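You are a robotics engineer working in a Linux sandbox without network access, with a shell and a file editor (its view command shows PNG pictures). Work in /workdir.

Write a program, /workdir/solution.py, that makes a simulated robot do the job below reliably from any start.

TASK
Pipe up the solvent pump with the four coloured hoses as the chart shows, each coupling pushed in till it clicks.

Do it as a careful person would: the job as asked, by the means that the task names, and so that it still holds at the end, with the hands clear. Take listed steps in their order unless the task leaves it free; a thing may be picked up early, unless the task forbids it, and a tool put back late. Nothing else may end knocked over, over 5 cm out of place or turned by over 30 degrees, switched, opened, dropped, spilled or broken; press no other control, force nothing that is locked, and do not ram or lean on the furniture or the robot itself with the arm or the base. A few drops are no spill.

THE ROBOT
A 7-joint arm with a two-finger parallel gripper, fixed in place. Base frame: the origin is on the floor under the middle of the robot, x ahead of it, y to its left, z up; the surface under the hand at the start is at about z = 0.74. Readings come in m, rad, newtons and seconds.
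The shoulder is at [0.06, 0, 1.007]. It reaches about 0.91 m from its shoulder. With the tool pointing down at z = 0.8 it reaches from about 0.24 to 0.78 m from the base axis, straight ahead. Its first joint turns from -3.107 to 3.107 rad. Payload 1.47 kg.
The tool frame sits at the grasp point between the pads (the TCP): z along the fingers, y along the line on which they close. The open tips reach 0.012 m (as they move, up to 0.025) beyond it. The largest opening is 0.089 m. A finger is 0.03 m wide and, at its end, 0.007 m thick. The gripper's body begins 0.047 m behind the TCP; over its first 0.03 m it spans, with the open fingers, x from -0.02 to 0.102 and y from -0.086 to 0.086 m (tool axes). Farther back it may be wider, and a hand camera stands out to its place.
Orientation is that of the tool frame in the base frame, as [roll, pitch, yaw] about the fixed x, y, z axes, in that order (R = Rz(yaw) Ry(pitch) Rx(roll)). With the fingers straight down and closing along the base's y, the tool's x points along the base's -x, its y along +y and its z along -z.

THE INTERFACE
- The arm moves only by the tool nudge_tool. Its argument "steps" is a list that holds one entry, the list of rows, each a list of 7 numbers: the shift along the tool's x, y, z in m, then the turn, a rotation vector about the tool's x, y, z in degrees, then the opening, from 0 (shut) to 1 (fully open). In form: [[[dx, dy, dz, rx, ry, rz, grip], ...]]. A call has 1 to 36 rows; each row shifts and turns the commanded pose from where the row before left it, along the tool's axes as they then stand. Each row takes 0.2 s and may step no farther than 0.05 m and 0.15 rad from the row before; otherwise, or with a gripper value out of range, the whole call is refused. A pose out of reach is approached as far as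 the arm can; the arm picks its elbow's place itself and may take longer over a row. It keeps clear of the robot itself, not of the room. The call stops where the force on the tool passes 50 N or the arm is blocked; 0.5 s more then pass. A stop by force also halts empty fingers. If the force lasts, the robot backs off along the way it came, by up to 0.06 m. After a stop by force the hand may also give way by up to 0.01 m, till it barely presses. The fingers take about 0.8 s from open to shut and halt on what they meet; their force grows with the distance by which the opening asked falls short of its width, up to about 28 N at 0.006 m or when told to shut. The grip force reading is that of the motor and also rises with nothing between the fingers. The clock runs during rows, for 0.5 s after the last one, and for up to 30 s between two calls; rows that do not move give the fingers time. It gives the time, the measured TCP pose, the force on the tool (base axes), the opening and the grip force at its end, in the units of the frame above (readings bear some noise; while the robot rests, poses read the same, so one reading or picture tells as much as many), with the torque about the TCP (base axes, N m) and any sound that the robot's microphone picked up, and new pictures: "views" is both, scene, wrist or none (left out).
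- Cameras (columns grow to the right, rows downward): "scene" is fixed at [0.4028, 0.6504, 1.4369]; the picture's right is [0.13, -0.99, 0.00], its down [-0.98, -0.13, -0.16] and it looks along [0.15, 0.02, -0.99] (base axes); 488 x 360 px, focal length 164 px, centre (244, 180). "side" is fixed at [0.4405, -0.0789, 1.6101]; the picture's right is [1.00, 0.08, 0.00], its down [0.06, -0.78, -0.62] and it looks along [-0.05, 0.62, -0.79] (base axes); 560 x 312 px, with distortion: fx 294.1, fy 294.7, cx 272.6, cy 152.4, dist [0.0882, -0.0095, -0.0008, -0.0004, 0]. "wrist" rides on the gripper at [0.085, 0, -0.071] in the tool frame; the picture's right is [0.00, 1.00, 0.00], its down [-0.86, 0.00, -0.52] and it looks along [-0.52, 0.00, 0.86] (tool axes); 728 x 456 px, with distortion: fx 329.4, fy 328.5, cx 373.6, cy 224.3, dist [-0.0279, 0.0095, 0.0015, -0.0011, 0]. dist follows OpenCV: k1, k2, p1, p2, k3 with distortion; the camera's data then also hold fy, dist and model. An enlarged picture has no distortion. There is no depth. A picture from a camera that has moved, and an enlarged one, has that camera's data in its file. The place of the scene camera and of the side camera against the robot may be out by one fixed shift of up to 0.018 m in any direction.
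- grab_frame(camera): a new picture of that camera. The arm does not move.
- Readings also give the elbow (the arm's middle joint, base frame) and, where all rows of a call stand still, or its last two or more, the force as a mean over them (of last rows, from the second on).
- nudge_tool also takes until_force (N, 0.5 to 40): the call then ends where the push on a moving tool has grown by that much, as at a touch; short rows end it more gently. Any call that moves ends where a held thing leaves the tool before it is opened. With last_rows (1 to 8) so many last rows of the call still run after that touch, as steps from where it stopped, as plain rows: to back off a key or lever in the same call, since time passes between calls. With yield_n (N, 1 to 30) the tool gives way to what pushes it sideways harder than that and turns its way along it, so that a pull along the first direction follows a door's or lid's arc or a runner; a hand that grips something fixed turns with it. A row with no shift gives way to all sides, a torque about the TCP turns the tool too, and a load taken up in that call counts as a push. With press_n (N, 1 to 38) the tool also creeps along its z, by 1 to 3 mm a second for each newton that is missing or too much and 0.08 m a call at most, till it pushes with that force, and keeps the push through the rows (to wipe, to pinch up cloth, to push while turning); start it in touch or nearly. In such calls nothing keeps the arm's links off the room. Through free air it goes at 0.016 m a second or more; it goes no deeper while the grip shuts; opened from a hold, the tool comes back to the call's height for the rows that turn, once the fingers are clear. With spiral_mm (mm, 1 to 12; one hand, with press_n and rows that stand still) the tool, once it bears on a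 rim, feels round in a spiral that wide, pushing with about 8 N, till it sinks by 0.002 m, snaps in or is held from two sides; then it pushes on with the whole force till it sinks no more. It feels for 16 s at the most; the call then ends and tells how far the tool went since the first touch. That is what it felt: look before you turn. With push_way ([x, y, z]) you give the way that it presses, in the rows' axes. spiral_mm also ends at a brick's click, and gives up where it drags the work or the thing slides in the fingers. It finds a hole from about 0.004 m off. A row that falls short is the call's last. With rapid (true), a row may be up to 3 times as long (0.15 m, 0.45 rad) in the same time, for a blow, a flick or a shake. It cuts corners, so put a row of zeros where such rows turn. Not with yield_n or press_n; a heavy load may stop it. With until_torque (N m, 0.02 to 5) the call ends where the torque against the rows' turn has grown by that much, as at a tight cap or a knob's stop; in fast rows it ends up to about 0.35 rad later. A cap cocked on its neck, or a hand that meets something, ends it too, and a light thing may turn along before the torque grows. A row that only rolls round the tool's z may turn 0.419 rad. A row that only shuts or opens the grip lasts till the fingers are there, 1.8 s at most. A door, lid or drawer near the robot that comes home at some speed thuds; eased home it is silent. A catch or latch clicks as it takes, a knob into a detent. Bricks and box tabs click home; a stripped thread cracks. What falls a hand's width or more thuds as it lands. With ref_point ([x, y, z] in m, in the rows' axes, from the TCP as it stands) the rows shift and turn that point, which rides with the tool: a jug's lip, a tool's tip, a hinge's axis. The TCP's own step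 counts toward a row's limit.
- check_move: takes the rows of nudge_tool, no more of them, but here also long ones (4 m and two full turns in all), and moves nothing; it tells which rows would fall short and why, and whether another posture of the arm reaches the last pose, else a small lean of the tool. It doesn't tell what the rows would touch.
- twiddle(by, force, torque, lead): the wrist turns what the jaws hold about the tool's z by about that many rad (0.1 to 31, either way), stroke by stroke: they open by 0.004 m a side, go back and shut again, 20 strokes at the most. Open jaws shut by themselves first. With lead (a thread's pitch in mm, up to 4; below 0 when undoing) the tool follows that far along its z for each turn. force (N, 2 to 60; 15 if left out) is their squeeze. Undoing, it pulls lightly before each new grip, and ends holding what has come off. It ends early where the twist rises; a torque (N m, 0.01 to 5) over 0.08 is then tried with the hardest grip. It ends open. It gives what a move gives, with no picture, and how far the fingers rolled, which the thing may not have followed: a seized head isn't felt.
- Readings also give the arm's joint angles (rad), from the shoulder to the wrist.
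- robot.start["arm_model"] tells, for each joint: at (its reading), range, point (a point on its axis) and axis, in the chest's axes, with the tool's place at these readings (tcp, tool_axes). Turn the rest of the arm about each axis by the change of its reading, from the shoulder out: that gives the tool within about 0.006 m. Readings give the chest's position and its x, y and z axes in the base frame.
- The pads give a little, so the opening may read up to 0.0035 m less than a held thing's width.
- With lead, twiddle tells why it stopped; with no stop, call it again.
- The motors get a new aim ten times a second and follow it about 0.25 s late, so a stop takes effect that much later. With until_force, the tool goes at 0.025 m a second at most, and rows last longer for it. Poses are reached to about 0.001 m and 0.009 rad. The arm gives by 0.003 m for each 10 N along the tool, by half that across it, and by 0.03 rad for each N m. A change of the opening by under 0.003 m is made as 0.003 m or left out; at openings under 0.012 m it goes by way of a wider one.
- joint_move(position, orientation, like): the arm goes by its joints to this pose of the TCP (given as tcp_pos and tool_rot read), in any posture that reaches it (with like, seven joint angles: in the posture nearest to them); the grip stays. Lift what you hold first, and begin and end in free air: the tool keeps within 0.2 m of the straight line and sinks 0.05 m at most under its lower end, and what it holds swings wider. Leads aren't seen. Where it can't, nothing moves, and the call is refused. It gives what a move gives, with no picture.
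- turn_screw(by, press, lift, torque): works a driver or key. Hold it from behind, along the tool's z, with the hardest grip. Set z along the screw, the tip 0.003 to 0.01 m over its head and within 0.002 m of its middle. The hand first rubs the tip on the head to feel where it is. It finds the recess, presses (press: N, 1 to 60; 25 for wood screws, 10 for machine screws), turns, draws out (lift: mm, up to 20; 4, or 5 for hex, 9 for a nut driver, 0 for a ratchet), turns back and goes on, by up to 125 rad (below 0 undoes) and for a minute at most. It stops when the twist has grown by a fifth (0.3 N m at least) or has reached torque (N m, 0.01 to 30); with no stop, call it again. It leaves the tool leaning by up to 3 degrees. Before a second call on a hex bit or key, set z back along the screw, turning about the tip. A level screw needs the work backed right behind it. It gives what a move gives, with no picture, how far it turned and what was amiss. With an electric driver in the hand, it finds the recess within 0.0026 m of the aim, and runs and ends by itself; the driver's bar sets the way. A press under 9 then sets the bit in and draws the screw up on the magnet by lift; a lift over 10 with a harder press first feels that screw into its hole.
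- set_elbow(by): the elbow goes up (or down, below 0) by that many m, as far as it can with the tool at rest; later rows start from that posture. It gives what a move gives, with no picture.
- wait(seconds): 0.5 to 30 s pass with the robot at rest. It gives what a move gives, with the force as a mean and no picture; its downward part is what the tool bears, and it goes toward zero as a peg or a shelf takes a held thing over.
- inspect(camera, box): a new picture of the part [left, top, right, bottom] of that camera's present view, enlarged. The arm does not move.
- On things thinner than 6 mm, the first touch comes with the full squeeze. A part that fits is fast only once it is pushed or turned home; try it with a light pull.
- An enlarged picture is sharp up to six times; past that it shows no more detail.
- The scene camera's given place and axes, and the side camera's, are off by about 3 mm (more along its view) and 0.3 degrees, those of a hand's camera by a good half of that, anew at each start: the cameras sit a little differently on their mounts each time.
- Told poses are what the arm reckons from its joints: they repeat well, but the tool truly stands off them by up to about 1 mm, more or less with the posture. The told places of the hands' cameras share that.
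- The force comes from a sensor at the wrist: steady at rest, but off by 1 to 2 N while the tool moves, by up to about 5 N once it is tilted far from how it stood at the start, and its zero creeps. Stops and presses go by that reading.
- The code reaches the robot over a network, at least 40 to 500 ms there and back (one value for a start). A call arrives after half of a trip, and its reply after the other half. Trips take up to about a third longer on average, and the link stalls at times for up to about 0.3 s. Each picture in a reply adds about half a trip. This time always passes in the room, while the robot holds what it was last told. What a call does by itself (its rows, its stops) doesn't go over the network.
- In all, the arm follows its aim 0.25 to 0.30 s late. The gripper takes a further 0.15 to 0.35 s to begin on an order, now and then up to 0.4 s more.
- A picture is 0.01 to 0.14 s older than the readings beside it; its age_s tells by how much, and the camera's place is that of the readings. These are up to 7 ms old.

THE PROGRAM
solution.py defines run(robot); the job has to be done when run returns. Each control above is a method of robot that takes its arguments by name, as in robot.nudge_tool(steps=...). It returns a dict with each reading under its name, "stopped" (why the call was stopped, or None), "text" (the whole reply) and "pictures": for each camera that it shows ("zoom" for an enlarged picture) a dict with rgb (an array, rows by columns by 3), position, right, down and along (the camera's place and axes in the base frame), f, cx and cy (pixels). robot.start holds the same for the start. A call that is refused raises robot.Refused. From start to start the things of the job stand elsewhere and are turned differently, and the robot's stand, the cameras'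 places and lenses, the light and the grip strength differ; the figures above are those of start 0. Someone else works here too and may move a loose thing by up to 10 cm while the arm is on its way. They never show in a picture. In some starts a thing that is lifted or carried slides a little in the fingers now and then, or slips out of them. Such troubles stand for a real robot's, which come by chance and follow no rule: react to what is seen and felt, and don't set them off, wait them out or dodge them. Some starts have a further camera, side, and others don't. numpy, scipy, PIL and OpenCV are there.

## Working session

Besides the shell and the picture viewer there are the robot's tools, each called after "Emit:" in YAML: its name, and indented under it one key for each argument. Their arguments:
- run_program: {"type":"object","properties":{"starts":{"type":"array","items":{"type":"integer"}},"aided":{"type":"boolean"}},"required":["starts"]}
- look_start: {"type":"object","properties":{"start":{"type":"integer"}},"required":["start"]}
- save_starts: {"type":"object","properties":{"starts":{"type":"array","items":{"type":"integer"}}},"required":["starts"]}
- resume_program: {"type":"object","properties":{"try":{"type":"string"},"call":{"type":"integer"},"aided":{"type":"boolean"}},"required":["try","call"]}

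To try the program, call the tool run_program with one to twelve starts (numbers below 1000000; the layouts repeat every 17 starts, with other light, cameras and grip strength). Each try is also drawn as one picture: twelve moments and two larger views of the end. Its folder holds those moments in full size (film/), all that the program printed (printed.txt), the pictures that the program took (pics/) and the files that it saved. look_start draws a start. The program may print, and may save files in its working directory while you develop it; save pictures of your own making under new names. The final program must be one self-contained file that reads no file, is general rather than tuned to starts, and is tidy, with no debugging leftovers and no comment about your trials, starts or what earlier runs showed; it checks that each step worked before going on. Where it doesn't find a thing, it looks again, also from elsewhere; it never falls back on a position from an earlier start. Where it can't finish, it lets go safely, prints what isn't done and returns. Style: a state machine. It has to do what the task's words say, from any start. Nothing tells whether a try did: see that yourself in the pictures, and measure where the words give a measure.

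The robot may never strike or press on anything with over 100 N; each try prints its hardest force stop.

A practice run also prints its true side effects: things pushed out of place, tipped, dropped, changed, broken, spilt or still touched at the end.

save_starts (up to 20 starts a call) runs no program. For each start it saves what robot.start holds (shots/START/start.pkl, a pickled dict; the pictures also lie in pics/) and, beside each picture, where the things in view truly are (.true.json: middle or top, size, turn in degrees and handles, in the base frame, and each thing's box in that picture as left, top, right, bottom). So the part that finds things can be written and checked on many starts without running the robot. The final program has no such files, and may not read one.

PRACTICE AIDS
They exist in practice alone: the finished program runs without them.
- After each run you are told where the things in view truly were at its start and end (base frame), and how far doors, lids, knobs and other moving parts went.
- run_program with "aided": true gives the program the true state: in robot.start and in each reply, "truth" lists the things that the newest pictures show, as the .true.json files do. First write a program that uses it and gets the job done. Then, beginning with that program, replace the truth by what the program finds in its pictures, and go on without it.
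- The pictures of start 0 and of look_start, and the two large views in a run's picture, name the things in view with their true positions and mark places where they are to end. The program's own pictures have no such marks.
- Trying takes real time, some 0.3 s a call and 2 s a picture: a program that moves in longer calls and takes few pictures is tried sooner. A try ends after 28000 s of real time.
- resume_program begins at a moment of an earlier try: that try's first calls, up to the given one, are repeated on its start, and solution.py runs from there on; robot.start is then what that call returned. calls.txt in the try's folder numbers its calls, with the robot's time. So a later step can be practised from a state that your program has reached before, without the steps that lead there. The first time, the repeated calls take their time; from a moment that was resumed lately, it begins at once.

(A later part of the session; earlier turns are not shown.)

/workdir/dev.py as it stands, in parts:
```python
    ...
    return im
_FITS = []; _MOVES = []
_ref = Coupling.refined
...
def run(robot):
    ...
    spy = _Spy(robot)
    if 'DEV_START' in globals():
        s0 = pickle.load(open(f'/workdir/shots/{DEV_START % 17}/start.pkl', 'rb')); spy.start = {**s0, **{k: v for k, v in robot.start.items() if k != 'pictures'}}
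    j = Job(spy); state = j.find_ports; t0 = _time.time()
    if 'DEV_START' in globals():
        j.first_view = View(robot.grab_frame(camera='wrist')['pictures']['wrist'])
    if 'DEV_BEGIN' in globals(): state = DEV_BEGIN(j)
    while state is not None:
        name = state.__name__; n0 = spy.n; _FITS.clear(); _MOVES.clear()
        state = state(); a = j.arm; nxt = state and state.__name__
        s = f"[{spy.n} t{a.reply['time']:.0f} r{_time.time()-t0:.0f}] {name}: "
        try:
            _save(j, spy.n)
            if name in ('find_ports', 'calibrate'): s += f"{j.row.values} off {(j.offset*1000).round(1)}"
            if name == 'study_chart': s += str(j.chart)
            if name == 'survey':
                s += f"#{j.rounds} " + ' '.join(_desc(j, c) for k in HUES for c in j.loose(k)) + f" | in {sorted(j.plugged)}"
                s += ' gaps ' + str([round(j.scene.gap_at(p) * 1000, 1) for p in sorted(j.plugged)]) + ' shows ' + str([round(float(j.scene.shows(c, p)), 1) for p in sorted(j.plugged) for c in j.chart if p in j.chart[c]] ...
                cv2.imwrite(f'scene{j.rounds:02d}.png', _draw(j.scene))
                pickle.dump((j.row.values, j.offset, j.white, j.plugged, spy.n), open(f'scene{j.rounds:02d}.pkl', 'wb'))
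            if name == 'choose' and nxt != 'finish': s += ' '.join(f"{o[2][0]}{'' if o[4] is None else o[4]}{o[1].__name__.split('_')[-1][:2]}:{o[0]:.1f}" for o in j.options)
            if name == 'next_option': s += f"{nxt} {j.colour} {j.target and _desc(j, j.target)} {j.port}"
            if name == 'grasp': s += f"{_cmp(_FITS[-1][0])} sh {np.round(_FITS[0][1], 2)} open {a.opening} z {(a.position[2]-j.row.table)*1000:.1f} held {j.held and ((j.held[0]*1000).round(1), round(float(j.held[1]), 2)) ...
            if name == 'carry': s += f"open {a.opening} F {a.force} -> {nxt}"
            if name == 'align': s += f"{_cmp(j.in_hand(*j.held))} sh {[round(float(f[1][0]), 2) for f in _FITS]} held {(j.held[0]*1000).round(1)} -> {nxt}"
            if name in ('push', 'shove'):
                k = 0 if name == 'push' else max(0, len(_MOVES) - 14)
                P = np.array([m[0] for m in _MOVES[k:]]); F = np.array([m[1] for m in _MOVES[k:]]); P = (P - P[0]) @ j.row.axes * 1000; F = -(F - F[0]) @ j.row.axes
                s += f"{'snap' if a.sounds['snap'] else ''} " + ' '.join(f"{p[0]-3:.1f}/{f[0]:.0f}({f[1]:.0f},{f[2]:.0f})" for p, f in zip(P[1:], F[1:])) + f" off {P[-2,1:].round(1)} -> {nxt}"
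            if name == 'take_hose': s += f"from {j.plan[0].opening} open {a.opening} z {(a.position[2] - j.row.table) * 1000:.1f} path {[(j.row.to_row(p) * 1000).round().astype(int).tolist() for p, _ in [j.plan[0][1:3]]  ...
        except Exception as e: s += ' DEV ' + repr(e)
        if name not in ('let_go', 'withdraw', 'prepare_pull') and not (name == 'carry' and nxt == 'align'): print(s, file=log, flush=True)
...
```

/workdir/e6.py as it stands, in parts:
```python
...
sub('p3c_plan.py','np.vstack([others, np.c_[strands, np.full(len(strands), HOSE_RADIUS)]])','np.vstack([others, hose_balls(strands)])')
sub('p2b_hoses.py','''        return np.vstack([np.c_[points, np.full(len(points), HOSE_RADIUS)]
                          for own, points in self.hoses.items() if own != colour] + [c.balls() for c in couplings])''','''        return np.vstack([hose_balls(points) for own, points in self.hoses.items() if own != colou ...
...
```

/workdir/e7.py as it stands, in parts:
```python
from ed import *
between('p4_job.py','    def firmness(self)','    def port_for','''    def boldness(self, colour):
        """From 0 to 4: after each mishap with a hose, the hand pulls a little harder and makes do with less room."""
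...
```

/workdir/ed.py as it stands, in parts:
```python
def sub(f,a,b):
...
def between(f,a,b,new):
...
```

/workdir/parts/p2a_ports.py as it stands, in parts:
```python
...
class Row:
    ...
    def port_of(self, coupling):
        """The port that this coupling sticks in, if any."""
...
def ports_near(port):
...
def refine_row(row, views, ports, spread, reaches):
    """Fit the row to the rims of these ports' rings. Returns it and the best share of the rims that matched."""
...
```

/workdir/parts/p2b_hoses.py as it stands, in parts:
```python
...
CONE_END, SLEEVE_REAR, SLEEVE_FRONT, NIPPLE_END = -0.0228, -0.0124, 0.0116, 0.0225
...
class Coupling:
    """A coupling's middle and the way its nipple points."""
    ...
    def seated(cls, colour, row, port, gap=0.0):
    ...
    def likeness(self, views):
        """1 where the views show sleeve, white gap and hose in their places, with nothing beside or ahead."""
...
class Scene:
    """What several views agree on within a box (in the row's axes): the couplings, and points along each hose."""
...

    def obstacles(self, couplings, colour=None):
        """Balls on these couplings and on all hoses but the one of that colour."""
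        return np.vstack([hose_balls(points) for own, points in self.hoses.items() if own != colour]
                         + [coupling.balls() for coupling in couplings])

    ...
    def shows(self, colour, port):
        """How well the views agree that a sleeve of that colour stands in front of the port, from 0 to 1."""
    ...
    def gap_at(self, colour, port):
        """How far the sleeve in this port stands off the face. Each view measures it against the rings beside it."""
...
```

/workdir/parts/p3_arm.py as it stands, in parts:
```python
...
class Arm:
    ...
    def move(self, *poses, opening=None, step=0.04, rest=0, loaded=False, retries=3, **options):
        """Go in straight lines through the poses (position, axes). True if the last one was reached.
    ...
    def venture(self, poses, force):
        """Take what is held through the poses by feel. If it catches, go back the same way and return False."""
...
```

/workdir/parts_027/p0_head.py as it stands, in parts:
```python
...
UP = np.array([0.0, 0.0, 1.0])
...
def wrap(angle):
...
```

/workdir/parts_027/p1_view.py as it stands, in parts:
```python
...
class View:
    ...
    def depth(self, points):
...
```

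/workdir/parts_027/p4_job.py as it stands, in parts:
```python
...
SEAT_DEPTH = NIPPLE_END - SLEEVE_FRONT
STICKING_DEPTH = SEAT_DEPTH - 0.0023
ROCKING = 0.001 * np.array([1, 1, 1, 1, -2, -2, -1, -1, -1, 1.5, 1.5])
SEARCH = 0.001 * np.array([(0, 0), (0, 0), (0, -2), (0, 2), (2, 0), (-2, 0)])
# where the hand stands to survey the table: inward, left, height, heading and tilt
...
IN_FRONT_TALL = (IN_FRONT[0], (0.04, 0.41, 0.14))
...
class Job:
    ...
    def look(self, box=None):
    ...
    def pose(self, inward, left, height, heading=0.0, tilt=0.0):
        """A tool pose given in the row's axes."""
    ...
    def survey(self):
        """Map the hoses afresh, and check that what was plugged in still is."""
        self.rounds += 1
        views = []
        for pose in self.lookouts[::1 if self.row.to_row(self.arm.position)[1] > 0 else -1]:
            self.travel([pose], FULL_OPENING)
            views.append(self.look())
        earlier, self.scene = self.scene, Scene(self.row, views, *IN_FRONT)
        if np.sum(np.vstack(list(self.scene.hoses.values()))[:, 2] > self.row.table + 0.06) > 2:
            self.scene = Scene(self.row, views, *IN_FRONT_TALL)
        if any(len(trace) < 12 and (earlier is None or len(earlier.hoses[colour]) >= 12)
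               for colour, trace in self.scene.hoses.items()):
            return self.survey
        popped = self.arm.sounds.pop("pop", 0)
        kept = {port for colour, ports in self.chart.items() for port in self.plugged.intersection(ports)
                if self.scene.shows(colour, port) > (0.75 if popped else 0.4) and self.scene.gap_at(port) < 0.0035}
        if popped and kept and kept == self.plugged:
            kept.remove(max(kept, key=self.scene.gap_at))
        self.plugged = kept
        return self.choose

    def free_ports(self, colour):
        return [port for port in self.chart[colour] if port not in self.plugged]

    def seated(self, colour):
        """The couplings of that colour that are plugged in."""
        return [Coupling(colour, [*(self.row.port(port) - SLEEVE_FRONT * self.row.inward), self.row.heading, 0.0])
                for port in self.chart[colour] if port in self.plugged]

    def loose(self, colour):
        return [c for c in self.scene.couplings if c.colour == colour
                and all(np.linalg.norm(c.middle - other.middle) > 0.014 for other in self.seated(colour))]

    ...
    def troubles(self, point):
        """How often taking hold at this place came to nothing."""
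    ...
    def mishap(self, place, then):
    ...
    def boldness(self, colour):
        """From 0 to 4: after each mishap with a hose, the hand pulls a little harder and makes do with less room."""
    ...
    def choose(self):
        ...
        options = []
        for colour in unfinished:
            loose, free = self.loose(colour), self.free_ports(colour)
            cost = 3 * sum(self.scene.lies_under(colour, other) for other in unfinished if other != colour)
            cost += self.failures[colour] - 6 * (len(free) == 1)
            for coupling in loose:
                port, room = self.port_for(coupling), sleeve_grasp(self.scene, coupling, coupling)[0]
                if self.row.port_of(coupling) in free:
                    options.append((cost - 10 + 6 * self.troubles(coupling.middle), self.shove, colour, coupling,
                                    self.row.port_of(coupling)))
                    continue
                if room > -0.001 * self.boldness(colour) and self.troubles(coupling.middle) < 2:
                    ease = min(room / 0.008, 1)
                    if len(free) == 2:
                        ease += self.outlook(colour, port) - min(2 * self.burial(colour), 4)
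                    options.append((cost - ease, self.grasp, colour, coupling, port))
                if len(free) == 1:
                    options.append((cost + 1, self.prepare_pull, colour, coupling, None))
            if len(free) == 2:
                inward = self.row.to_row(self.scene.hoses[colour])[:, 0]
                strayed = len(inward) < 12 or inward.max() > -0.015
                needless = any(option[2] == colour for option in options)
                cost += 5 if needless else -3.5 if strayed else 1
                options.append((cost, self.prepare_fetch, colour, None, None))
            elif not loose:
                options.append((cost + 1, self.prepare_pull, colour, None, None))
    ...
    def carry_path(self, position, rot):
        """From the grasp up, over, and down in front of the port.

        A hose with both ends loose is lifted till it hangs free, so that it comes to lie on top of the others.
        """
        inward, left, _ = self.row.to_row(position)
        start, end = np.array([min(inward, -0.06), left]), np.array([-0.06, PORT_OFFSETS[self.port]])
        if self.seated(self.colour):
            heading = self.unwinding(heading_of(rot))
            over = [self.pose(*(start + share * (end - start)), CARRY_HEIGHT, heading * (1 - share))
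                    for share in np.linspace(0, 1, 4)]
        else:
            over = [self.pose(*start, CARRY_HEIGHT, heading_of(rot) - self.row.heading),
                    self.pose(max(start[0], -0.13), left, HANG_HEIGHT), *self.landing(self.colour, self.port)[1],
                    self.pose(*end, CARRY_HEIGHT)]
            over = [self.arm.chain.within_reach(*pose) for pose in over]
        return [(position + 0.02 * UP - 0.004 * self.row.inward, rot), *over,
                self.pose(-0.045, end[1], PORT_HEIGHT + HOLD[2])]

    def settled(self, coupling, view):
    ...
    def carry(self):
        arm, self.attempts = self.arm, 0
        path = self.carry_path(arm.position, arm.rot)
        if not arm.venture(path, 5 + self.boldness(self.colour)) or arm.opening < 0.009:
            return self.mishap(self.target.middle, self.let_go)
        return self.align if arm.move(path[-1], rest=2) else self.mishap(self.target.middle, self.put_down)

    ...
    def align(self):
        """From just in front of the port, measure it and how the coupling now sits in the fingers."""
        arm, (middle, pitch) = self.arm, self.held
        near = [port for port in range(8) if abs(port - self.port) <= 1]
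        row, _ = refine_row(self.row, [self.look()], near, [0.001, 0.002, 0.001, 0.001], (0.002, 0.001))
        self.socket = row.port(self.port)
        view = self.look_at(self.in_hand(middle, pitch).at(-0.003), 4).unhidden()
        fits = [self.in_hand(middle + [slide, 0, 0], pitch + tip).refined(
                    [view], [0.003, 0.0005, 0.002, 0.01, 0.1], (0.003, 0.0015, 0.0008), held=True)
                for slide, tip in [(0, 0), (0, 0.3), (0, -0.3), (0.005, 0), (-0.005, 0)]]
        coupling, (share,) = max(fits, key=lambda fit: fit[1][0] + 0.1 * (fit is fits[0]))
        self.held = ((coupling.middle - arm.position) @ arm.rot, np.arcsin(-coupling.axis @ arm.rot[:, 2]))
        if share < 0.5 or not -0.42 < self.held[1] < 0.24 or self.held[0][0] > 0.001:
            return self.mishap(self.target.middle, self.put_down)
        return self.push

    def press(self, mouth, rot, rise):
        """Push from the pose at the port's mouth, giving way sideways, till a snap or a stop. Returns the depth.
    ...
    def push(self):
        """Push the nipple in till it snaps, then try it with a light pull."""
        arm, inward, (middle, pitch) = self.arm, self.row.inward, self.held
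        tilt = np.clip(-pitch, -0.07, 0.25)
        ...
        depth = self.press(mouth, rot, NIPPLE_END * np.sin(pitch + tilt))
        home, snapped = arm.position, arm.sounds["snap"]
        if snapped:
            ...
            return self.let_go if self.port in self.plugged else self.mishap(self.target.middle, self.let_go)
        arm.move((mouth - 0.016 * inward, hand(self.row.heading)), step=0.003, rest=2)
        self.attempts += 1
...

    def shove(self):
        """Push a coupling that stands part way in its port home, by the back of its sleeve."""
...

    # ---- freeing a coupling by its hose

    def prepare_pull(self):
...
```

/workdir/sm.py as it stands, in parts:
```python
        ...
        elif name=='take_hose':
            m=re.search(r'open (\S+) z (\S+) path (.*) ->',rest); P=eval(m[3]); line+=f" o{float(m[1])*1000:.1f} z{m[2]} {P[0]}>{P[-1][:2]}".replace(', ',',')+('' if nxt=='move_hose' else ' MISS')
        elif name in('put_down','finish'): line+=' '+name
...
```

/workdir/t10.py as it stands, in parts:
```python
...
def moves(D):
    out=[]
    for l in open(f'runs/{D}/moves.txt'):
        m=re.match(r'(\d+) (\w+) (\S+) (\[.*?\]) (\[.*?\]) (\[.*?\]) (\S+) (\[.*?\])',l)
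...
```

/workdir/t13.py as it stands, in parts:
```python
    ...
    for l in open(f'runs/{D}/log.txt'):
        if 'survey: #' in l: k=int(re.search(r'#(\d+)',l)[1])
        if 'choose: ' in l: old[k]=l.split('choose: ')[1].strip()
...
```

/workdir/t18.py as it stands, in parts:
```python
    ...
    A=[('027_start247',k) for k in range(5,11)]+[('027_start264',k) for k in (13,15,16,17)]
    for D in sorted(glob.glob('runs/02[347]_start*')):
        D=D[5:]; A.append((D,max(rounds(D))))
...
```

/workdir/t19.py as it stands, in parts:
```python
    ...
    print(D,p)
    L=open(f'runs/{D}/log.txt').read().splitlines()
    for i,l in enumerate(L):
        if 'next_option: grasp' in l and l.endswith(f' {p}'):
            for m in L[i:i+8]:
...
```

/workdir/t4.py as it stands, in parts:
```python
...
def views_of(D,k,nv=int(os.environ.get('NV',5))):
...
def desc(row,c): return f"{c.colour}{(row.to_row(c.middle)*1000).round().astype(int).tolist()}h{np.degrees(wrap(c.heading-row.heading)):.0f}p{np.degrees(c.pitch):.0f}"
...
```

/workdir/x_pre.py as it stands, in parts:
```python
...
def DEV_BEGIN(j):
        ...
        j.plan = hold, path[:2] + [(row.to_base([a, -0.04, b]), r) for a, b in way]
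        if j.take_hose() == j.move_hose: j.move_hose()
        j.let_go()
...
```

```bash
cd /workdir && python3 - <<'E'
from ed import *
f='p4_job.py'
between(f,'        popped = self.arm.sounds.pop("pop", 0)','    def free_ports(','''        least_shown = 0.75 if self.arm.sounds.pop("pop", 0) else 0.4
        for colour, ports in self.chart.items():
            for port in self.plugged.intersection(ports):
                if self.scene.shows(colour, port) < least_shown:
                    self.plugged.remove(port)
                elif (gap := self.scene.gap_at(colour, port)) > WIDEST_GAP:
                    self.plugged.remove(port)
                    self.scene.add(Coupling.seated(colour, self.row, port, gap))
        return self.choose

''')
between(f,'        return [Coupling(colour, [*(self.row.port(port) - SLEEVE_FRONT','    def loose(','''        return [Coupling.seated(colour, self.row, port) for port in self.chart[colour] if port in self.plugged]

''')
sub(f,'STICKING_DEPTH = SEAT_DEPTH - 0.0023\n','STICKING_DEPTH = SEAT_DEPTH - 0.0023\nWIDEST_GAP = 0.0015  # a sleeve that stands farther off the face than this has to be pushed in anew\n')
sub(f,'''options.append((cost - 10 + 6 * self.troubles(coupling.middle), self.shove, colour, coupling,''','''options.append((cost - 10 + 6 * self.troubles(coupling.middle), self.grasp, colour, coupling,''')
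sub(f,'''        A hose with both ends loose is lifted till it hangs free, so that it comes to lie on top of the others.
        """
''','''        A hose with both ends loose is lifted till it hangs free, so that it comes to lie on top of the others.
        A coupling that stands only part way in its port is drawn straight out.
        """
        front = self.pose(-0.045, PORT_OFFSETS[self.port], PORT_HEIGHT + HOLD[2])
        if self.row.port_of(self.target) is not None:
            return [(position - 0.013 * self.row.inward, rot), front]
''')
sub(f,'''        return [(position + 0.02 * UP - 0.004 * self.row.inward, rot), *over,
                self.pose(-0.045, end[1], PORT_HEIGHT + HOLD[2])]
''','''        return [(position + 0.02 * UP - 0.004 * self.row.inward, rot), *over, front]
''')
sub(f,'''        if not arm.venture(path, 5 + self.boldness(self.colour)) or arm.opening < 0.009:
''','''        force = 5 + self.boldness(self.colour) if self.row.port_of(self.target) is None else 22
        if not arm.venture(path, force) or arm.opening < 0.009:
''')
sub(f,'''        near = [port for port in range(8) if abs(port - self.port) <= 1]
        row, _ = refine_row(self.row, [self.look()], near, [0.001, 0.002, 0.001, 0.001], (0.002, 0.001))
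''','''        row, _ = refine_row(self.row, [self.look()], ports_near(self.port), [0.001, 0.002, 0.001, 0.001], (0.002, 0.001))
''')
between(f,'        home, snapped = arm.position, arm.sounds["snap"]','        arm.move((mouth - 0.016 * inward','''        if arm.sounds["snap"]:
            return self.try_seat
''')
between(f,'    def shove(self):','    # ---- freeing a coupling','''    def try_seat(self):
        """Pull lightly to feel that the coupling holds, then press it home once more."""
        arm, home = self.arm, self.arm.position
        arm.move((home - 0.0022 * self.row.inward, arm.rot), rest=3, loaded=True)
        holds = (home - arm.position) @ self.row.inward < 0.0017
        for ahead in (0.004, 0.0):
            arm.move((home + ahead * self.row.inward, arm.aim_rot), step=0.003, rest=3, loaded=True)
        if not holds:
            return self.mishap(self.target.middle, self.let_go)
        self.plugged.add(self.port)
        return self.let_go

''')
sub(f,'"""Push the nipple in till it snaps, then try it with a light pull."""','"""Push the nipple in till it snaps. If it doesn\'t, back out and try again a little to one side."""')
sub('p2b_hoses.py','''    def obstacles(self, couplings, colour=None):''','''    def add(self, coupling):
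        """Take in a coupling that was found otherwise, unless it is known."""
        if all(np.linalg.norm(coupling.middle - other.middle) > 0.01 for other in self.couplings):
            self.couplings.append(coupling)

    def obstacles(self, couplings, colour=None):''')
E
grep -n "def press" -A48 parts/p4_job.py; grep -h 'push:' runs/0{19,23,24,27}*/log.txt | grep -v snap | cut -c1-330 | head -40
```

```text
377:    def press(self, mouth, rot, rise):
378-        """Push from the pose at the port's mouth, giving way sideways, till a snap or a stop. Returns the depth.
379-
380-        The hand goes up by rise once the nipple has entered, which levels a coupling that sits askew.
381-        One that sticks half way in is rocked up and down under the push.
382-        """
383-        arm, inward = self.arm, self.row.inward
384-        arm.move((mouth - 0.003 * inward, rot), step=0.005, rest=2)
385-        zero, arm.sounds["snap"], risen, rocking = arm.force, 0, 0.0, list(ROCKING)
386-        arm.move((arm.aim + (mouth - arm.position) + 0.002 * inward + 0.0005 * UP, arm.aim_rot),
387-                 step=0.0015, rest=2, loaded=True)
388-        for _ in range(36):
389-            depth, force = (arm.position - mouth) @ inward, arm.force - zero
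390-            thrust = -force @ inward
391-            aside = force + thrust * inward
392-            if arm.sounds["snap"] or thrust > 32 or (thrust > 8 and depth < 0.002) or depth > SEAT_DEPTH + 0.008:
393-                break
394-            lift = np.clip(rise * (depth > 0.0018) - risen, -0.002, 0.002)
395-            risen += lift
396-            step = (0.0022 * inward + 0.0005 * UP) * (np.linalg.norm(aside) < 4) * (1 - 250 * abs(lift))
397-            if rocking and thrust > 17.5 and depth < STICKING_DEPTH:
398-                step, lift = np.zeros(3), rocking.pop(0)
399-            give = np.clip(0.0002 * aside, -0.001, 0.001) * [1, 1, abs(lift) < 0.001 or abs(aside[2]) > 8]
400-            arm.move((arm.aim + step + lift * UP + give, turn(0.7 * turn_between(arm.rot, rot)) @ arm.aim_rot),
401-                     rest=2, loaded=True)
402-        return (arm.position - mouth) @ inward
403-
404-    def push(self):
405-        """Push the nipple in till it snaps. If it doesn't, back out and try again a little to one side."""
406-        arm, inward, (middle, pitch) = self.arm, self.row.inward, self.held
407-        tilt = np.clip(-pitch, -0.07, 0.25)
408-        rot = hand(self.row.heading, tilt)
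409-        nipple = middle + NIPPLE_END * np.array([-np.cos(pitch), 0, -np.sin(pitch)])
410-        mouth = self.socket - rot @ nipple + self.row.axes[:, 1:] @ SEARCH[self.attempts]
411-        depth = self.press(mouth, rot, NIPPLE_END * np.sin(pitch + tilt))
412-        if arm.sounds["snap"]:
413-            return self.try_seat
414-        arm.move((mouth - 0.016 * inward, hand(self.row.heading)), step=0.003, rest=2)
415-        self.attempts += 1
416-        return self.align if self.attempts < len(SEARCH) else self.mishap(self.target.middle, self.put_down)
417-
418-    def try_seat(self):
419-        """Pull lightly to feel that the coupling holds, then press it home once more."""
420-        arm, home = self.arm, self.arm.position
421-        arm.move((home - 0.0022 * self.row.inward, arm.rot), rest=3, loaded=True)
422-        holds = (home - arm.position) @ self.row.inward < 0.0017
423-        for ahead in (0.004, 0.0):
424-            arm.move((home + ahead * self.row.inward, arm.aim_rot), step=0.003, rest=3, loaded=True)
425-        if not holds:
[112 t207 r297] push:  2.9/4(-0,-2) 3.9/4(0,-0) 4.1/3(-1,3) 4.8/7(-0,2) 5.7/11(-0,0) 6.0/15(-0,0) 6.3/19(1,-2) 6.7/23(0,-1) 6.8/25(0,-0) 7.3/29(1,-2) 7.9/33(1,-3) 7.9/-2(-2,2) off [0.7 1.6] -> let_go
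[551 t1325 r1887] push:  0.6/7(-0,-4) 2.1/8(-1,-2) 2.9/9(0,-1) -16.6/-0(0,-0) off [1.  0.9] -> align
[556 t1333 r1909] push:  -2.8/15(-2,-6) -15.7/-1(0,1) off [-0.   0.3] -> align
[561 t1341 r1933] push:  -2.3/15(-1,-4) -11.1/-3(0,0) off [-0.8 -1.5] -> align
[58 t110 r173] push:  1.4/4(-1,-2) 3.0/4(-1,-0) 3.0/3(-0,4) 3.1/6(0,5) 3.4/6(0,4) 3.9/11(-0,1) 4.8/14(-0,-0) 4.9/20(-1,-2) 5.1/22(-0,-2) 5.3/26(-0,-2) 5.8/30(-1,-2) 6.1/34(-1,-1) 6.1/-1(-2,0) off [1.1 2.8] -> let_go
[101 t227 r322] push:  2.8/2(-0,-0) 4.1/5(-0,-0) 4.4/5(-0,2) 4.6/7(-1,3) 5.6/10(-0,1) 5.8/14(-1,0) 6.1/20(-1,-1) 6.3/24(-0,-2) 6.9/28(-0,-2) 7.1/31(-0,-2) 7.7/35(0,-2) 7.7/-1(-2,2) off [2.7 0.6] -> let_go
[700 t1776 r2323] push:  -2.8/7(-1,-1) -3.0/11(-1,0) -15.9/-0(0,0) off [ 0.  -0.3] -> align
[705 t1785 r2341] push:  -2.8/10(1,-3) -15.2/-1(0,0) off [ 0.1 -0.4] -> align
[710 t1794 r2359] push:  -2.8/9(-1,-2) -14.4/-2(0,-0) off [-0.2  0. ] -> align
[715 t1802 r2375] push:  -2.8/12(0,-3) -14.1/-2(0,-1) off [-0.2  0. ] -> align
[720 t1811 r2391] push:  -2.7/12(1,-3) -13.5/-4(0,1) off [-0.1  0.3] -> align
[1071 t2403 r3127] push:  2.0/2(-1,-1) 3.1/4(-1,-1) 5.0/5(0,1) 6.0/8(-1,-0) 6.6/11(-1,1) 7.0/15(-2,-0) 7.3/20(-3,0) 7.6/24(-2,-1) 9.1/26(-1,1) 10.0/27(-1,-0) 10.1/35(-3,-2) 8.9/3(-2,-2) off [0.5 1.6] -> let_go
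[396 t812 r1147] push:  2.7/2(1,-1) 3.7/4(0,-0) 4.4/6(0,1) 6.2/7(0,1) 7.1/10(1,-1) 7.5/13(-0,-0) 8.3/17(0,-2) 9.5/18(0,-0) 9.6/21(1,0) 9.7/27(2,-2) 9.9/33(1,-3) 9.5/3(0,-3) off [-0.1  1.9] -> let_go
[645 t1380 r1970] push:  0.6/3(0,-1) 1.4/5(-0,-3) 2.8/7(0,-1) 4.3/7(0,1) 4.7/10(-1,-1) 5.5/13(-0,-0) 5.7/16(-0,-2) 6.0/20(-1,-1) 6.2/24(-1,-2) 6.3/28(-1,-1) 7.3/29(-0,0) 7.4/33(-1,-2) 5.7/6(-0,-2) off [-0.4  0.6] -> let_go
[390 t910 r1364] push:  -2.8/9(-2,0) -15.5/-2(-1,-0) off [-0.1  0.4] -> align
[395 t917 r1380] push:  -2.8/10(-2,-2) -15.1/-2(0,0) off [-0.1  0.2] -> align
[400 t925 r1399] push:  -2.9/9(-1,1) -15.5/-1(0,0) off [0.  0.7] -> align
```

```bash
cd /workdir && grep "passed its limit" runs/*/moves.txt | cut -c1-260; python3 - <<'E'
from ed import *
f='p4_job.py'
sub(f,'till a snap or a stop. Returns the depth.\n','till a snap or a stop.\n')
sub(f,'''            depth, force = (arm.position - mouth) @ inward, arm.force - zero
            thrust = -force @ inward
            aside = force + thrust * inward
            if arm.sounds["snap"] or thrust > 32 or (thrust > 8 and depth < 0.002) or depth > SEAT_DEPTH + 0.008:
                break
''','''            (depth, drift, _), force = (arm.position - mouth) @ self.row.axes, arm.force - zero
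            thrust = -force @ inward
            aside = force + thrust * inward
            missed = (thrust > 8 and depth < 0.002) or depth > SEAT_DEPTH + 0.008 or abs(drift) > 0.005
            if arm.sounds["snap"] or missed or thrust > 32:
                return
''')
sub(f,'''                     rest=2, loaded=True)
        return (arm.position - mouth) @ inward
''','''                     rest=2, loaded=True)
''')
sub(f,'        depth = self.press(mouth, rot,','        self.press(mouth, rot,')
sub(f,'''        row, _ = refine_row(self.row, [self.look()], ports_near(self.port), [0.001, 0.002, 0.001, 0.001], (0.002, 0.001))
''','''        near = ports_near(self.port)
        row, _ = refine_row(self.row, [self.look()], near, [0.001, 0.002, 0.001, 0.001], (0.002, 0.001))
''')
s=open('dev.py').read()
s=s.replace("[round(j.scene.gap_at(p) * 1000, 1) for p in sorted(j.plugged)]","{p: round(float(g) * 1000, 1) for p, g in sorted(_GAPS.items())}")
s=s.replace("_FITS = []; _MOVES = []","""_FITS = []; _MOVES = []; _GAPS = {}
_gap = Scene.gap_at
def _gapped(self, c, p):
    _GAPS[p] = _gap(self, c, p); return _GAPS[p]
Scene.gap_at = _gapped""")
s=s.replace("_FITS.clear(); _MOVES.clear()","_FITS.clear(); _MOVES.clear(); _GAPS.clear()")
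s=s.replace("""            if name == 'take_hose':""","""            if name == 'try_seat': s += ' '.join(f"{(m[0] - _MOVES[-1][0]) @ j.row.inward * 1000:.1f}/{-(m[1] - _MOVES[-1][1]) @ j.row.inward:.0f}" for m in _MOVES) + (' ok' if j.port in j.plugged else ' LOOSE')
            if name == 'take_hose':""")
open('dev.py','w').write(s)
E
cat > t20.py <<'E'
# candidates for couplings in a round: python3 t20.py DIR:k:colour ...
from rp import *
ims=[];L=[]
for a in sys.argv[1:]:
    D,k,colour=a.split(':'); row,V=views_of('runs/'+D,int(k))
    log=[]; ref=Coupling.refined
    def spy(self,views,*x,**kw):
        c,s=ref(self,views,*x,**kw)
        if self.colour==colour: log.append((c,c.likeness(views),s))
        return c,s
    Coupling.refined=spy
    sc=Scene(row,V,*IN_FRONT_TALL); Coupling.refined=ref
    print(a,[desc(row,c) for c in sc.couplings if c.colour==colour])
    for c,l,s in log:
        if row.port_of(c) is None: print('    ',desc(row,c),round(l,2),np.round(s,1),round(l+0.5*np.sort(s)[-2:].mean(),2))
E
python3 t20.py 027_start264:{8,10,13,14,15,16,17}:yellow 027_start247:{6,7}:yellow
```

```text
runs/019_start50/moves.txt:642 nudge_tool 1459.7 [0.5969, 0.0832, 0.7736] [-3.131, -0.002, -1.471] [0.0, -0.3, -1.1] 0.0204 [0.298, 0.517, -0.152, 1.948, 0.119, 0.674, 1.545] stopped in row 6: the force on the tool passed its limit at 50 N (the readings are fr
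runs/019_start50/moves.txt:668 nudge_tool 1525.0 [0.5964, 0.0827, 0.7734] [3.135, 0.0, -1.501] [0.8, -0.1, -0.9] 0.0204 [0.288, 0.524, -0.145, 1.934, 0.112, 0.7, 1.578] stopped in row 6: the force on the tool passed its limit at 50 N (the readings are from aft
runs/023_start94/moves.txt:1110 nudge_tool 2484.1 [0.4577, -0.0466, 0.7905] [-3.14, -0.021, 3.137] [-4.5, 2.6, 1.9] 0.0096 [1.3, 0.73, -1.407, 2.405, 0.981, 0.909, 2.334] stopped in row 3: the force on the tool passed its limit at 50 N (the readings are from a
runs/027_start247/moves.txt:351 nudge_tool 867.5 [0.462, -0.0951, 0.786] [-3.138, 0.01, 3.142] [0.2, 0.4, 0.3] 0.0088 [1.141, 0.731, -1.363, 2.384, 1.018, 0.874, 2.194] stopped in row 3: the force on the tool passed its limit at 99 N (the readings are from aft
027_start264:8:yellow []
     yellow[-127, -82, 14]h144p19 0.21 [0.7 0.6 0.5 0.5 0.6] 0.53
     yellow[-128, -87, 15]h-167p21 0.16 [0.5 0.7 0.6 0.5 0.6] 0.49
027_start264:10:yellow ['yellow[-11, -93, 30]h1p2']
     yellow[-8, 15, 10]h92p4 0.32 [0.8 0.9 1.  0.9 0.9] 0.8
     yellow[-8, 15, 10]h-89p-2 -0.0 [0.8 1.  0.9 0.8 0.8] 0.47
027_start264:13:yellow ['yellow[-10, 85, 30]h1p0']
     yellow[-21, 71, 9]h-168p10 0.45 [0.6 0.7 0.8 0.8 0.9] 0.87
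     yellow[-20, 71, 7]h-21p20 0.26 [0.6 0.4 0.6 0.7 0.8] 0.61
027_start264:14:yellow ['yellow[-11, 86, 31]h4p-1']
027_start264:15:yellow ['yellow[-11, 85, 30]h1p2']
     yellow[-12, 85, 30]h-178p2 0.25 [0.8 0.9 0.9 0.8 0.8] 0.69
027_start264:16:yellow ['yellow[-12, 84, 30]h3p-0']
     yellow[-40, 85, 14]h177p-27 0.38 [0.6 0.5 0.4 0.6 0.4] 0.66
     yellow[-40, 83, 12]h-148p16 0.03 [0.8 0.8 0.8 0.6 0.6] 0.44
027_start264:17:yellow ['yellow[-13, 86, 30]h3p2']
     yellow[-14, 86, 30]h-177p2 0.17 [0.9 0.9 0.9 0.8 0.7] 0.6
     yellow[-60, 70, 11]h-19p-6 0.26 [0.4 0.3 0.4 0.5 0.3] 0.49
     yellow[-63, 71, 6]h-121p-38 0.11 [0.6 0.8 0.6 0.6 0.4] 0.46
027_start247:6:yellow ['yellow[-12, -94, 30]h1p3']
     yellow[-83, -21, 9]h-27p-7 0.32 [0.6 0.4 0.8 0.9 0.8] 0.76
     yellow[-84, -21, 12]h159p28 0.16 [0.8 0.8 0.8 0.8 0.9] 0.59
027_start247:7:yellow ['yellow[-13, -93, 30]h-3p3']
     yellow[-71, -22, 10]h137p23 -0.03 [0.7 0.3 0.6 0.6 0.5] 0.3
     yellow[-72, -23, 10]h-25p-19 0.19 [0.6 0.4 0.6 0.7 0.7] 0.55
```

```bash
cd /workdir && cat > t21.py <<'E'
from rp import *
import re
for D in sorted(glob.glob('runs/02[347]_start*')):
    D=D[5:]; L=open(f'runs/{D}/log.txt').read().splitlines()
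    R=[i for i,l in enumerate(L) if 'survey: #' in l]+[len(L)]
    for a,b,c in zip(R,R[1:],R[2:]+[len(L)]):
        seg=L[a:b]; k=int(L[a].split('#')[1].split()[0])
        opt=[l for l in seg if 'next_option' in l]
        last=max([i for i,l in enumerate(seg) if l.startswith('[')])
        caught=[l for l in seg[last:] if 'stopped' in l]
        if opt and 'prepare_pull' in opt[-1] and any('take_hose:' in l for l in seg):
            th=[l for l in seg if 'take_hose:' in l][0]; P=eval(re.search(r'path (.*) ->',th)[1]); colour=opt[-1].split('prepare_pull ')[1].split()[0]
            n0=int(th.split()[0][1:]); mh=[l for l in seg if 'move_hose:' in l]
            yaw={int(l.split()[0]):eval('['+l.split('[')[2].split(']')[0]+']')[2] for l in open(f'runs/{D}/moves.txt')}
            sw=max([abs(wrap(yaw[n]-yaw[n0])) for n in range(n0,int(mh[0].split()[0][1:])+1) if n in yaw]) if mh else 0
            nxt=[l for l in L[b:c] if 'next_option' in l]; nx=nxt[-1].split('next_option: ')[1].split()[:2] if nxt else ''
            ok=any('snap' in l for l in L[b:c])
            i=seg.index(th); st=[l for l in seg[i:last] if 'stopped' in l]
            print(D,k,colour[0],'known' if 'None None' not in opt[-1] else 'GUESS',P[0],P[-1][:2],f'sw{np.degrees(sw):.0f}','MISS' if not mh else 'STOP' if st else 'done','caught%d'%len(caught) if caught else '',nx[0][:12] if nx else '',nx[1][0] if nx else '','OK' if ok else '')
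        elif caught: print(D,k,'   other caught',len(caught),opt[-1].split('next_option: ')[1][:30] if opt else '')
E
python3 t21.py
```

```text
023_start52 8 y known [-155, 9, 25] [-104, 43] sw18 STOP  grasp y OK
023_start53 10 r known [-124, -121, 25] [-179, -102] sw39 done  grasp r OK
023_start54 5 r known [-150, -234, 25] [-168, -232] sw27 done  grasp r OK
023_start54 8 y known [-78, 21, 26] [-60, 45] sw2 done  grasp y OK
023_start61 2 r known [-158, -155, 25] [-145, -132] sw15 STOP  grasp r OK
023_start66 15 r known [-142, -227, 33] [-131, -226] sw24 STOP  prepare_pull r 
023_start66 16 r known [-168, -190, 39] [-170, -199] sw12 STOP  grasp b OK
023_start66 18    other caught 1 grasp blue blue[-116, 160, 9]h
023_start66 19 r known [-70, -75, 27] [-100, -71] sw2 done  grasp r OK
023_start77 4 g GUESS [-185, 68, 25] [-164, 34] sw21 STOP  grasp g OK
023_start77 11 y GUESS [-75, 203, 49] [-98, -55] sw0 MISS  prepare_pull y 
023_start77 12 y GUESS [-58, 201, 48] [-111, -49] sw0 MISS  prepare_pull y 
023_start77 13 y GUESS [-85, 196, 44] [-85, -48] sw163 STOP caught2 prepare_pull y 
023_start77 14 y GUESS [-97, 125, 129] [-113, -50] sw0 MISS  prepare_pull y 
023_start77 15 y GUESS [-67, 126, 55] [-63, 8] sw3 done  grasp y 
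023_start77 17 y GUESS [-68, -14, 89] [-85, -11] sw174 done  grasp b OK
023_start77 20 y GUESS [-37, -13, 46] [-130, -23] sw87 done  grasp y OK
023_start94 7 y known [-81, 19, 130] [-73, 34] sw29 done  prepare_pull y 
023_start94 8 y known [-71, 9, 136] [-52, 28] sw19 done  prepare_pull y 
023_start94 9 y known [-51, 41, 26] [-61, 86] sw0 MISS  prepare_pull y 
023_start94 10 y known [-50, 43, 125] [-75, 39] sw38 done  grasp y 
023_start94 14 y GUESS [-73, 7, 32] [-137, 28] sw63 STOP  grasp y 
023_start94 18 y known [-102, 50, 28] [-119, 88] sw77 done caught1 grasp b OK
023_start94 22 y known [-36, -48, 75] [-46, 75] sw0 STOP  prepare_fetc r 
023_start94 24 y GUESS [-38, -62, 78] [-82, -30] sw1 STOP  shove y 
023_start94 26 g GUESS [-70, -29, 41] [-147, -5] sw0 STOP  prepare_pull g 
023_start94 27 g GUESS [-70, -32, 42] [-169, 33] sw0 STOP  shove b 
023_start94 29 g known [-75, -26, 26] [-139, -3] sw19 done  grasp g 
024_start111 4 g known [-181, 64, 26] [-148, 55] sw25 done  grasp g OK
024_start111 7 y known [-51, 43, 30] [-62, 85] sw0 MISS  prepare_pull y 
024_start111 8 y GUESS [-84, 47, 55] [-98, 57] sw0 MISS  prepare_pull y 
024_start111 9 y GUESS [-54, 24, 68] [-103, 55] sw50 STOP  prepare_pull y 
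024_start111 10 y GUESS [-92, 10, 38] [-130, 34] sw49 STOP caught2 prepare_pull y 
024_start111 11 y GUESS [-107, 17, 35] [-105, -12] sw0 MISS  prepare_pull y 
024_start111 12 y GUESS [-92, 21, 30] [-141, 50] sw70 STOP  prepare_pull y 
024_start111 13 y GUESS [-103, 12, 56] [-115, 13] sw0 MISS  grasp b OK
024_start111 18 y GUESS [-60, -22, 89] [-112, 10] sw8 STOP  grasp y 
024_start111 20 y GUESS [-75, 22, 67] [-56, 77] sw155 done  prepare_fetc y 
024_start111 26 y known [-127, 2, 70] [-150, -39] sw24 STOP  grasp y 
024_start111 28 y GUESS [-73, -59, 30] [-96, -55] sw0 MISS  prepare_pull y 
024_start111 29 y known [-104, 11, 40] [-59, -1] sw0 STOP  prepare_pull y 
024_start111 30 y known [-104, 27, 45] [-63, 18] sw0 STOP  prepare_pull y 
024_start111 31 y known [-112, 25, 46] [-53, 4] sw0 STOP  prepare_pull y 
024_start111 32 y known [-114, 34, 54] [-72, 20] sw40 STOP  prepare_fetc y 
024_start111 35 y known [-117, -77, 27] [-141, -97] sw21 done  prepare_pull y 
024_start111 36 y known [-103, -77, 28] [-140, -83] sw28 done    
024_start112 3 r known [-160, -158, 25] [-146, -134] sw14 STOP  grasp r OK
024_start128 4 g known [-138, 57, 25] [-141, 10] sw32 done  grasp g OK
024_start128 8 r known [-35, -104, 26] [-47, -74] sw16 done  grasp r OK
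024_start128 15 y GUESS [-101, -29, 71] [-129, -19] sw83 STOP  grasp y OK
024_start128 16    other caught 3 grasp yellow yellow[-101, -54,
024_start128 17 y GUESS [-50, -115, 64] [-86, -50] sw75 STOP  grasp y 
024_start128 19 y GUESS [-25, -53, 80] [-86, -36] sw53 done  prepare_pull y 
024_start128 20 y GUESS [-62, -55, 75] [-91, -37] sw69 STOP  grasp y OK
024_start129 5 r known [-160, -158, 25] [-129, -135] sw1 STOP  grasp r OK
024_start129 8 g known [-144, 14, 25] [-156, 41] sw39 done  grasp g 
024_start129 10 g known [-157, 33, 25] [-124, 20] sw21 done  prepare_pull g 
024_start129 11 g GUESS [-116, 15, 25] [-170, 18] sw2 done  grasp g OK
024_start145 4 g known [-182, 67, 25] [-152, 54] sw22 done  prepare_pull g 
024_start145 5 g known [-168, 64, 26] [-182, 91] sw6 done  grasp g 
024_start145 7 g known [-110, 0, 25] [-132, 22] sw1 STOP  grasp g OK
024_start145 12 y GUESS [-134, 119, 39] [-118, -29] sw14 STOP  prepare_pull y 
024_start145 13 y GUESS [-142, 96, 69] [-151, -36] sw107 STOP  prepare_pull y 
024_start145 14 y GUESS [-152, 85, 69] [-149, -38] sw91 STOP  prepare_pull y 
024_start145 15 y GUESS [-128, 95, 66] [-177, -70] sw178 STOP  grasp y OK
024_start162 10 y known [-73, 71, 28] [-78, -2] sw1 STOP  prepare_pull y 
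024_start162 11 y GUESS [-145, 98, 25] [-113, -65] sw131 done  prepare_pull y 
024_start162 12 y GUESS [-123, 7, 67] [-156, 3] sw2 STOP caught1 grasp y OK
024_start179 4 g known [-141, 58, 25] [-129, 30] sw1 STOP  grasp y OK
024_start179 6 y known [-51, 42, 30] [-48, 85] sw17 done  grasp y 
024_start179 8 g known [-173, 60, 28] [-161, 79] sw45 done  grasp g 
024_start179 11 y GUESS [-35, 2, 29] [-98, 48] sw158 STOP  prepare_pull y 
024_start179 12 y known [-46, 24, 89] [-46, 38] sw29 STOP  prepare_pull y 
024_start179 13 y known [-53, 29, 85] [-57, 40] sw43 STOP  prepare_pull y 
024_start179 14 y known [-79, 13, 25] [-95, 92] sw43 done  prepare_pull y 
024_start179 15 y GUESS [-51, 59, 63] [-88, 42] sw119 STOP  grasp b 
024_start179 19 y GUESS [-72, 41, 25] [-112, 44] sw0 MISS  prepare_pull y 
024_start179 20 y GUESS [-47, 52, 25] [-76, 21] sw102 STOP  grasp b 
024_start179 23 b known [-176, 171, 25] [-177, 176] sw20 done  prepare_pull b 
024_start179 24 b known [-170, 155, 25] [-178, 169] sw43 done  prepare_pull b 
024_start179 25 b known [-140, 130, 25] [-117, 121] sw0 MISS  prepare_pull b 
024_start179 26 b known [-71, 104, 26] [-154, 55] sw19 STOP  prepare_pull b 
024_start179 27 b known [-158, 138, 25] [-134, 128] sw6 STOP  grasp b 
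024_start179 30 y GUESS [-47, 1, 61] [-109, 37] sw48 done  prepare_pull y 
024_start179 31 y GUESS [-80, 6, 50] [-107, 75] sw150 STOP  prepare_fetc r 
024_start179 33 y known [-72, 41, 58] [-50, 84] sw48 STOP  prepare_fetc r 
024_start196 6 r known [-161, -142, 25] [-181, -154] sw26 done  grasp r OK
027_start108 9 y known [-180, 10, 25] [-103, 55] sw17 STOP  grasp y OK
027_start109 9 y known [-145, -15, 25] [-108, 52] sw0 STOP  grasp y OK
027_start115 2 r known [-95, -263, 26] [-47, -269] sw18 done  grasp r OK
027_start115 7 y known [-87, 27, 25] [-60, 45] sw8 done  grasp y OK
027_start134 4    other caught 3 grasp red red[-78, -94, 8]h25p
027_start134 10 y known [-177, 8, 25] [-177, 37] sw11 done  grasp y OK
027_start247 5 y known [-52, 46, 29] [-115, 101] sw0 MISS  prepare_pull y 
027_start247 6 y GUESS [-79, 20, 62] [-62, 50] sw64 STOP  prepare_pull y 
027_start247 7 y GUESS [-72, 12, 72] [-69, 56] sw46 STOP  prepare_pull y 
027_start247 8 y known [-66, 2, 79] [-69, 49] sw1 STOP  prepare_pull y 
027_start247 9 y known [-65, -12, 81] [-61, 28] sw0 STOP  shove y 
027_start247 14 r known [-210, -177, 25] [-183, -127] sw2 STOP  grasp r OK
027_start264 10 y GUESS [-66, -17, 89] [-117, -44] sw46 done caught4 prepare_fetc b 
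027_start264 13 y GUESS [-81, 162, 68] [-144, -12] sw119 done  prepare_pull y 
027_start264 14 y GUESS [-137, 66, 43] [-165, -8] sw45 STOP  prepare_pull y 
027_start264 15 y GUESS [-143, 95, 48] [-184, -18] sw113 STOP  prepare_pull y 
027_start264 16 y GUESS [-133, 119, 41] [-204, -48] sw157 STOP  prepare_pull y 
027_start264 17 y GUESS [-135, 112, 80] [-136, -45] sw12 done caught2   
027_start281 16 y known [-222, -107, 55] [-157, -106] sw0 STOP  grasp y 
027_start281 19 y known [-207, -114, 58] [-157, -105] sw4 STOP  grasp y 
027_start281 22 y known [-177, -132, 62] [-158, -104] sw18 STOP  prepare_pull y 
027_start281 23 y known [-153, -103, 25] [-127, -87] sw16 done  grasp y OK
027_start281 24    other caught 3 grasp yellow yellow[-162, -59,
027_start281 25 g GUESS [-75, -27, 38] [-150, 37] sw0 STOP  prepare_pull g 
027_start281 26 g GUESS [-91, -22, 37] [-167, 32] sw0 STOP  shove y 
027_start281 28 g GUESS [-82, 3, 25] [-143, 42] sw40 done  grasp g OK
```

```bash
cd /workdir && python3 sm.py runs/024_start196 runs/024_start162 runs/027_start281 runs/024_start145 | grep -E "==|yellow" | cut -c1-150
```

```text
== runs/024_start196
#2@48 fetch yellow o4.1 z132.1 [74,-161,133]>[-130,-130]
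#5@208 fetch yellow grasp red[-81,22,9]h-12p2>7 z26.7 OK14N
#8@338 fetch yellow o4.1 z114.0 [-9,-46,116]>[-90,-20]
#9@368 grasp yellow[-152,-13,18]h147p28>2 z34.7 OK26N
#10@418 grasp yellow[-106,331,19]h77p27>5 z30.8 OK13N
== runs/024_start162
#2@45 fetch yellow o4.4 z131.6 [74,-156,132]>[-130,-130]
#7@284 fetch yellow o4.1 z51.0 [-151,-60,53]>[-195,-20]
#9@344 grasp yellow[-160,-37,11]h7p-20>2 z34.8 OK13N
#10@396 pull yellow[-16,115,14]h102p-14 o4.1 z27.7 [-73,71,28]>[-78,-2] !410:6N
#11@428 pull yellow o4.4 z25.8 [-145,98,25]>[-113,-65]
#12@459 pull yellow o4.1 z65.5 [-123,7,67]>[-156,3]
#13@494 grasp yellow[-76,21,8]h22p2>5 z26.3 OK16N
== runs/027_start281
#2@54 fetch yellow o4.0 z130.2 [76,-156,131]>[-130,-130]
#3@96 grasp yellow[-131,-91,9]h4p1>2 !110:5N z42.8 FAIL sh [0.97 0.94] open 0.0215
#13@524 grasp yellow[-65,-118,12]h-126p-19>2 z31.4 OK16N
#14@569 grasp yellow[-226,-98,28]h-71p43>5 z195.3 FAIL sh [1. 1.] open 0.0327
#15@595 grasp yellow[-226,-97,27]h-71p43>5 z85.5 FAIL sh [0.72 0.58] open 0.0323
#16@624 pull yellow[-226,-97,27]h-71p44 o15.5 z54.3 [-222,-107,55]>[-157,-106]
#17@652 grasp yellow[-210,-106,29]h-68p49>5 z235.9 FAIL sh [1. 1.] open 0.0317
#18@687 grasp yellow[-210,-106,30]h-67p50>5 z211.9 FAIL sh [1. 1.] open 0.0323
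#19@709 pull yellow[-210,-106,30]h-68p50 o15.2 z56.8 [-207,-114,58]>[-157,-105]
#20@740 grasp yellow[-181,-125,32]h-55p55>5 z238.9 FAIL sh [1. 1.] open 0.0317
#21@776 grasp yellow[-181,-127,30]h-59p48>5 z202.8 FAIL sh [1. 1.] open 0.0323
#22@810 pull yellow[-181,-125,32]h-54p57 o14.9 z60.8 [-177,-132,62]>[-158,-104] !819:3N
#23@835 pull yellow[-182,-122,32]h-56p58 o4.3 z26.0 [-153,-103,25]>[-127,-87]
#24@875 grasp yellow[-162,-59,12]h109p19>5 z29.1 OK19N !916:4N !917:9N !919:9N
#27@980 shove yellow[-13,-94,33]h6p8>5 !990:3N(: the held thing left the tool; t) no30Nd7.8
== runs/024_start145
#2@30 fetch yellow o4.0 z130.4 [74,-158,132]>[-130,-130]
#11@379 grasp yellow[-144,-76,11]h-66p-22>2 z30.5 OK15N
#12@435 pull yellow o4.0 z37.9 [-134,119,39]>[-118,-29] !443:3N
#13@464 pull yellow o4.0 z67.8 [-142,96,69]>[-151,-36] !472:4N
#14@486 pull yellow o4.0 z67.9 [-152,85,69]>[-149,-38] !494:5N
#15@516 pull yellow o4.0 z64.8 [-128,95,66]>[-177,-70] !532:3N
#16@545 grasp yellow[-213,-123,14]h-158p24>5 z29.8 OK14N
```

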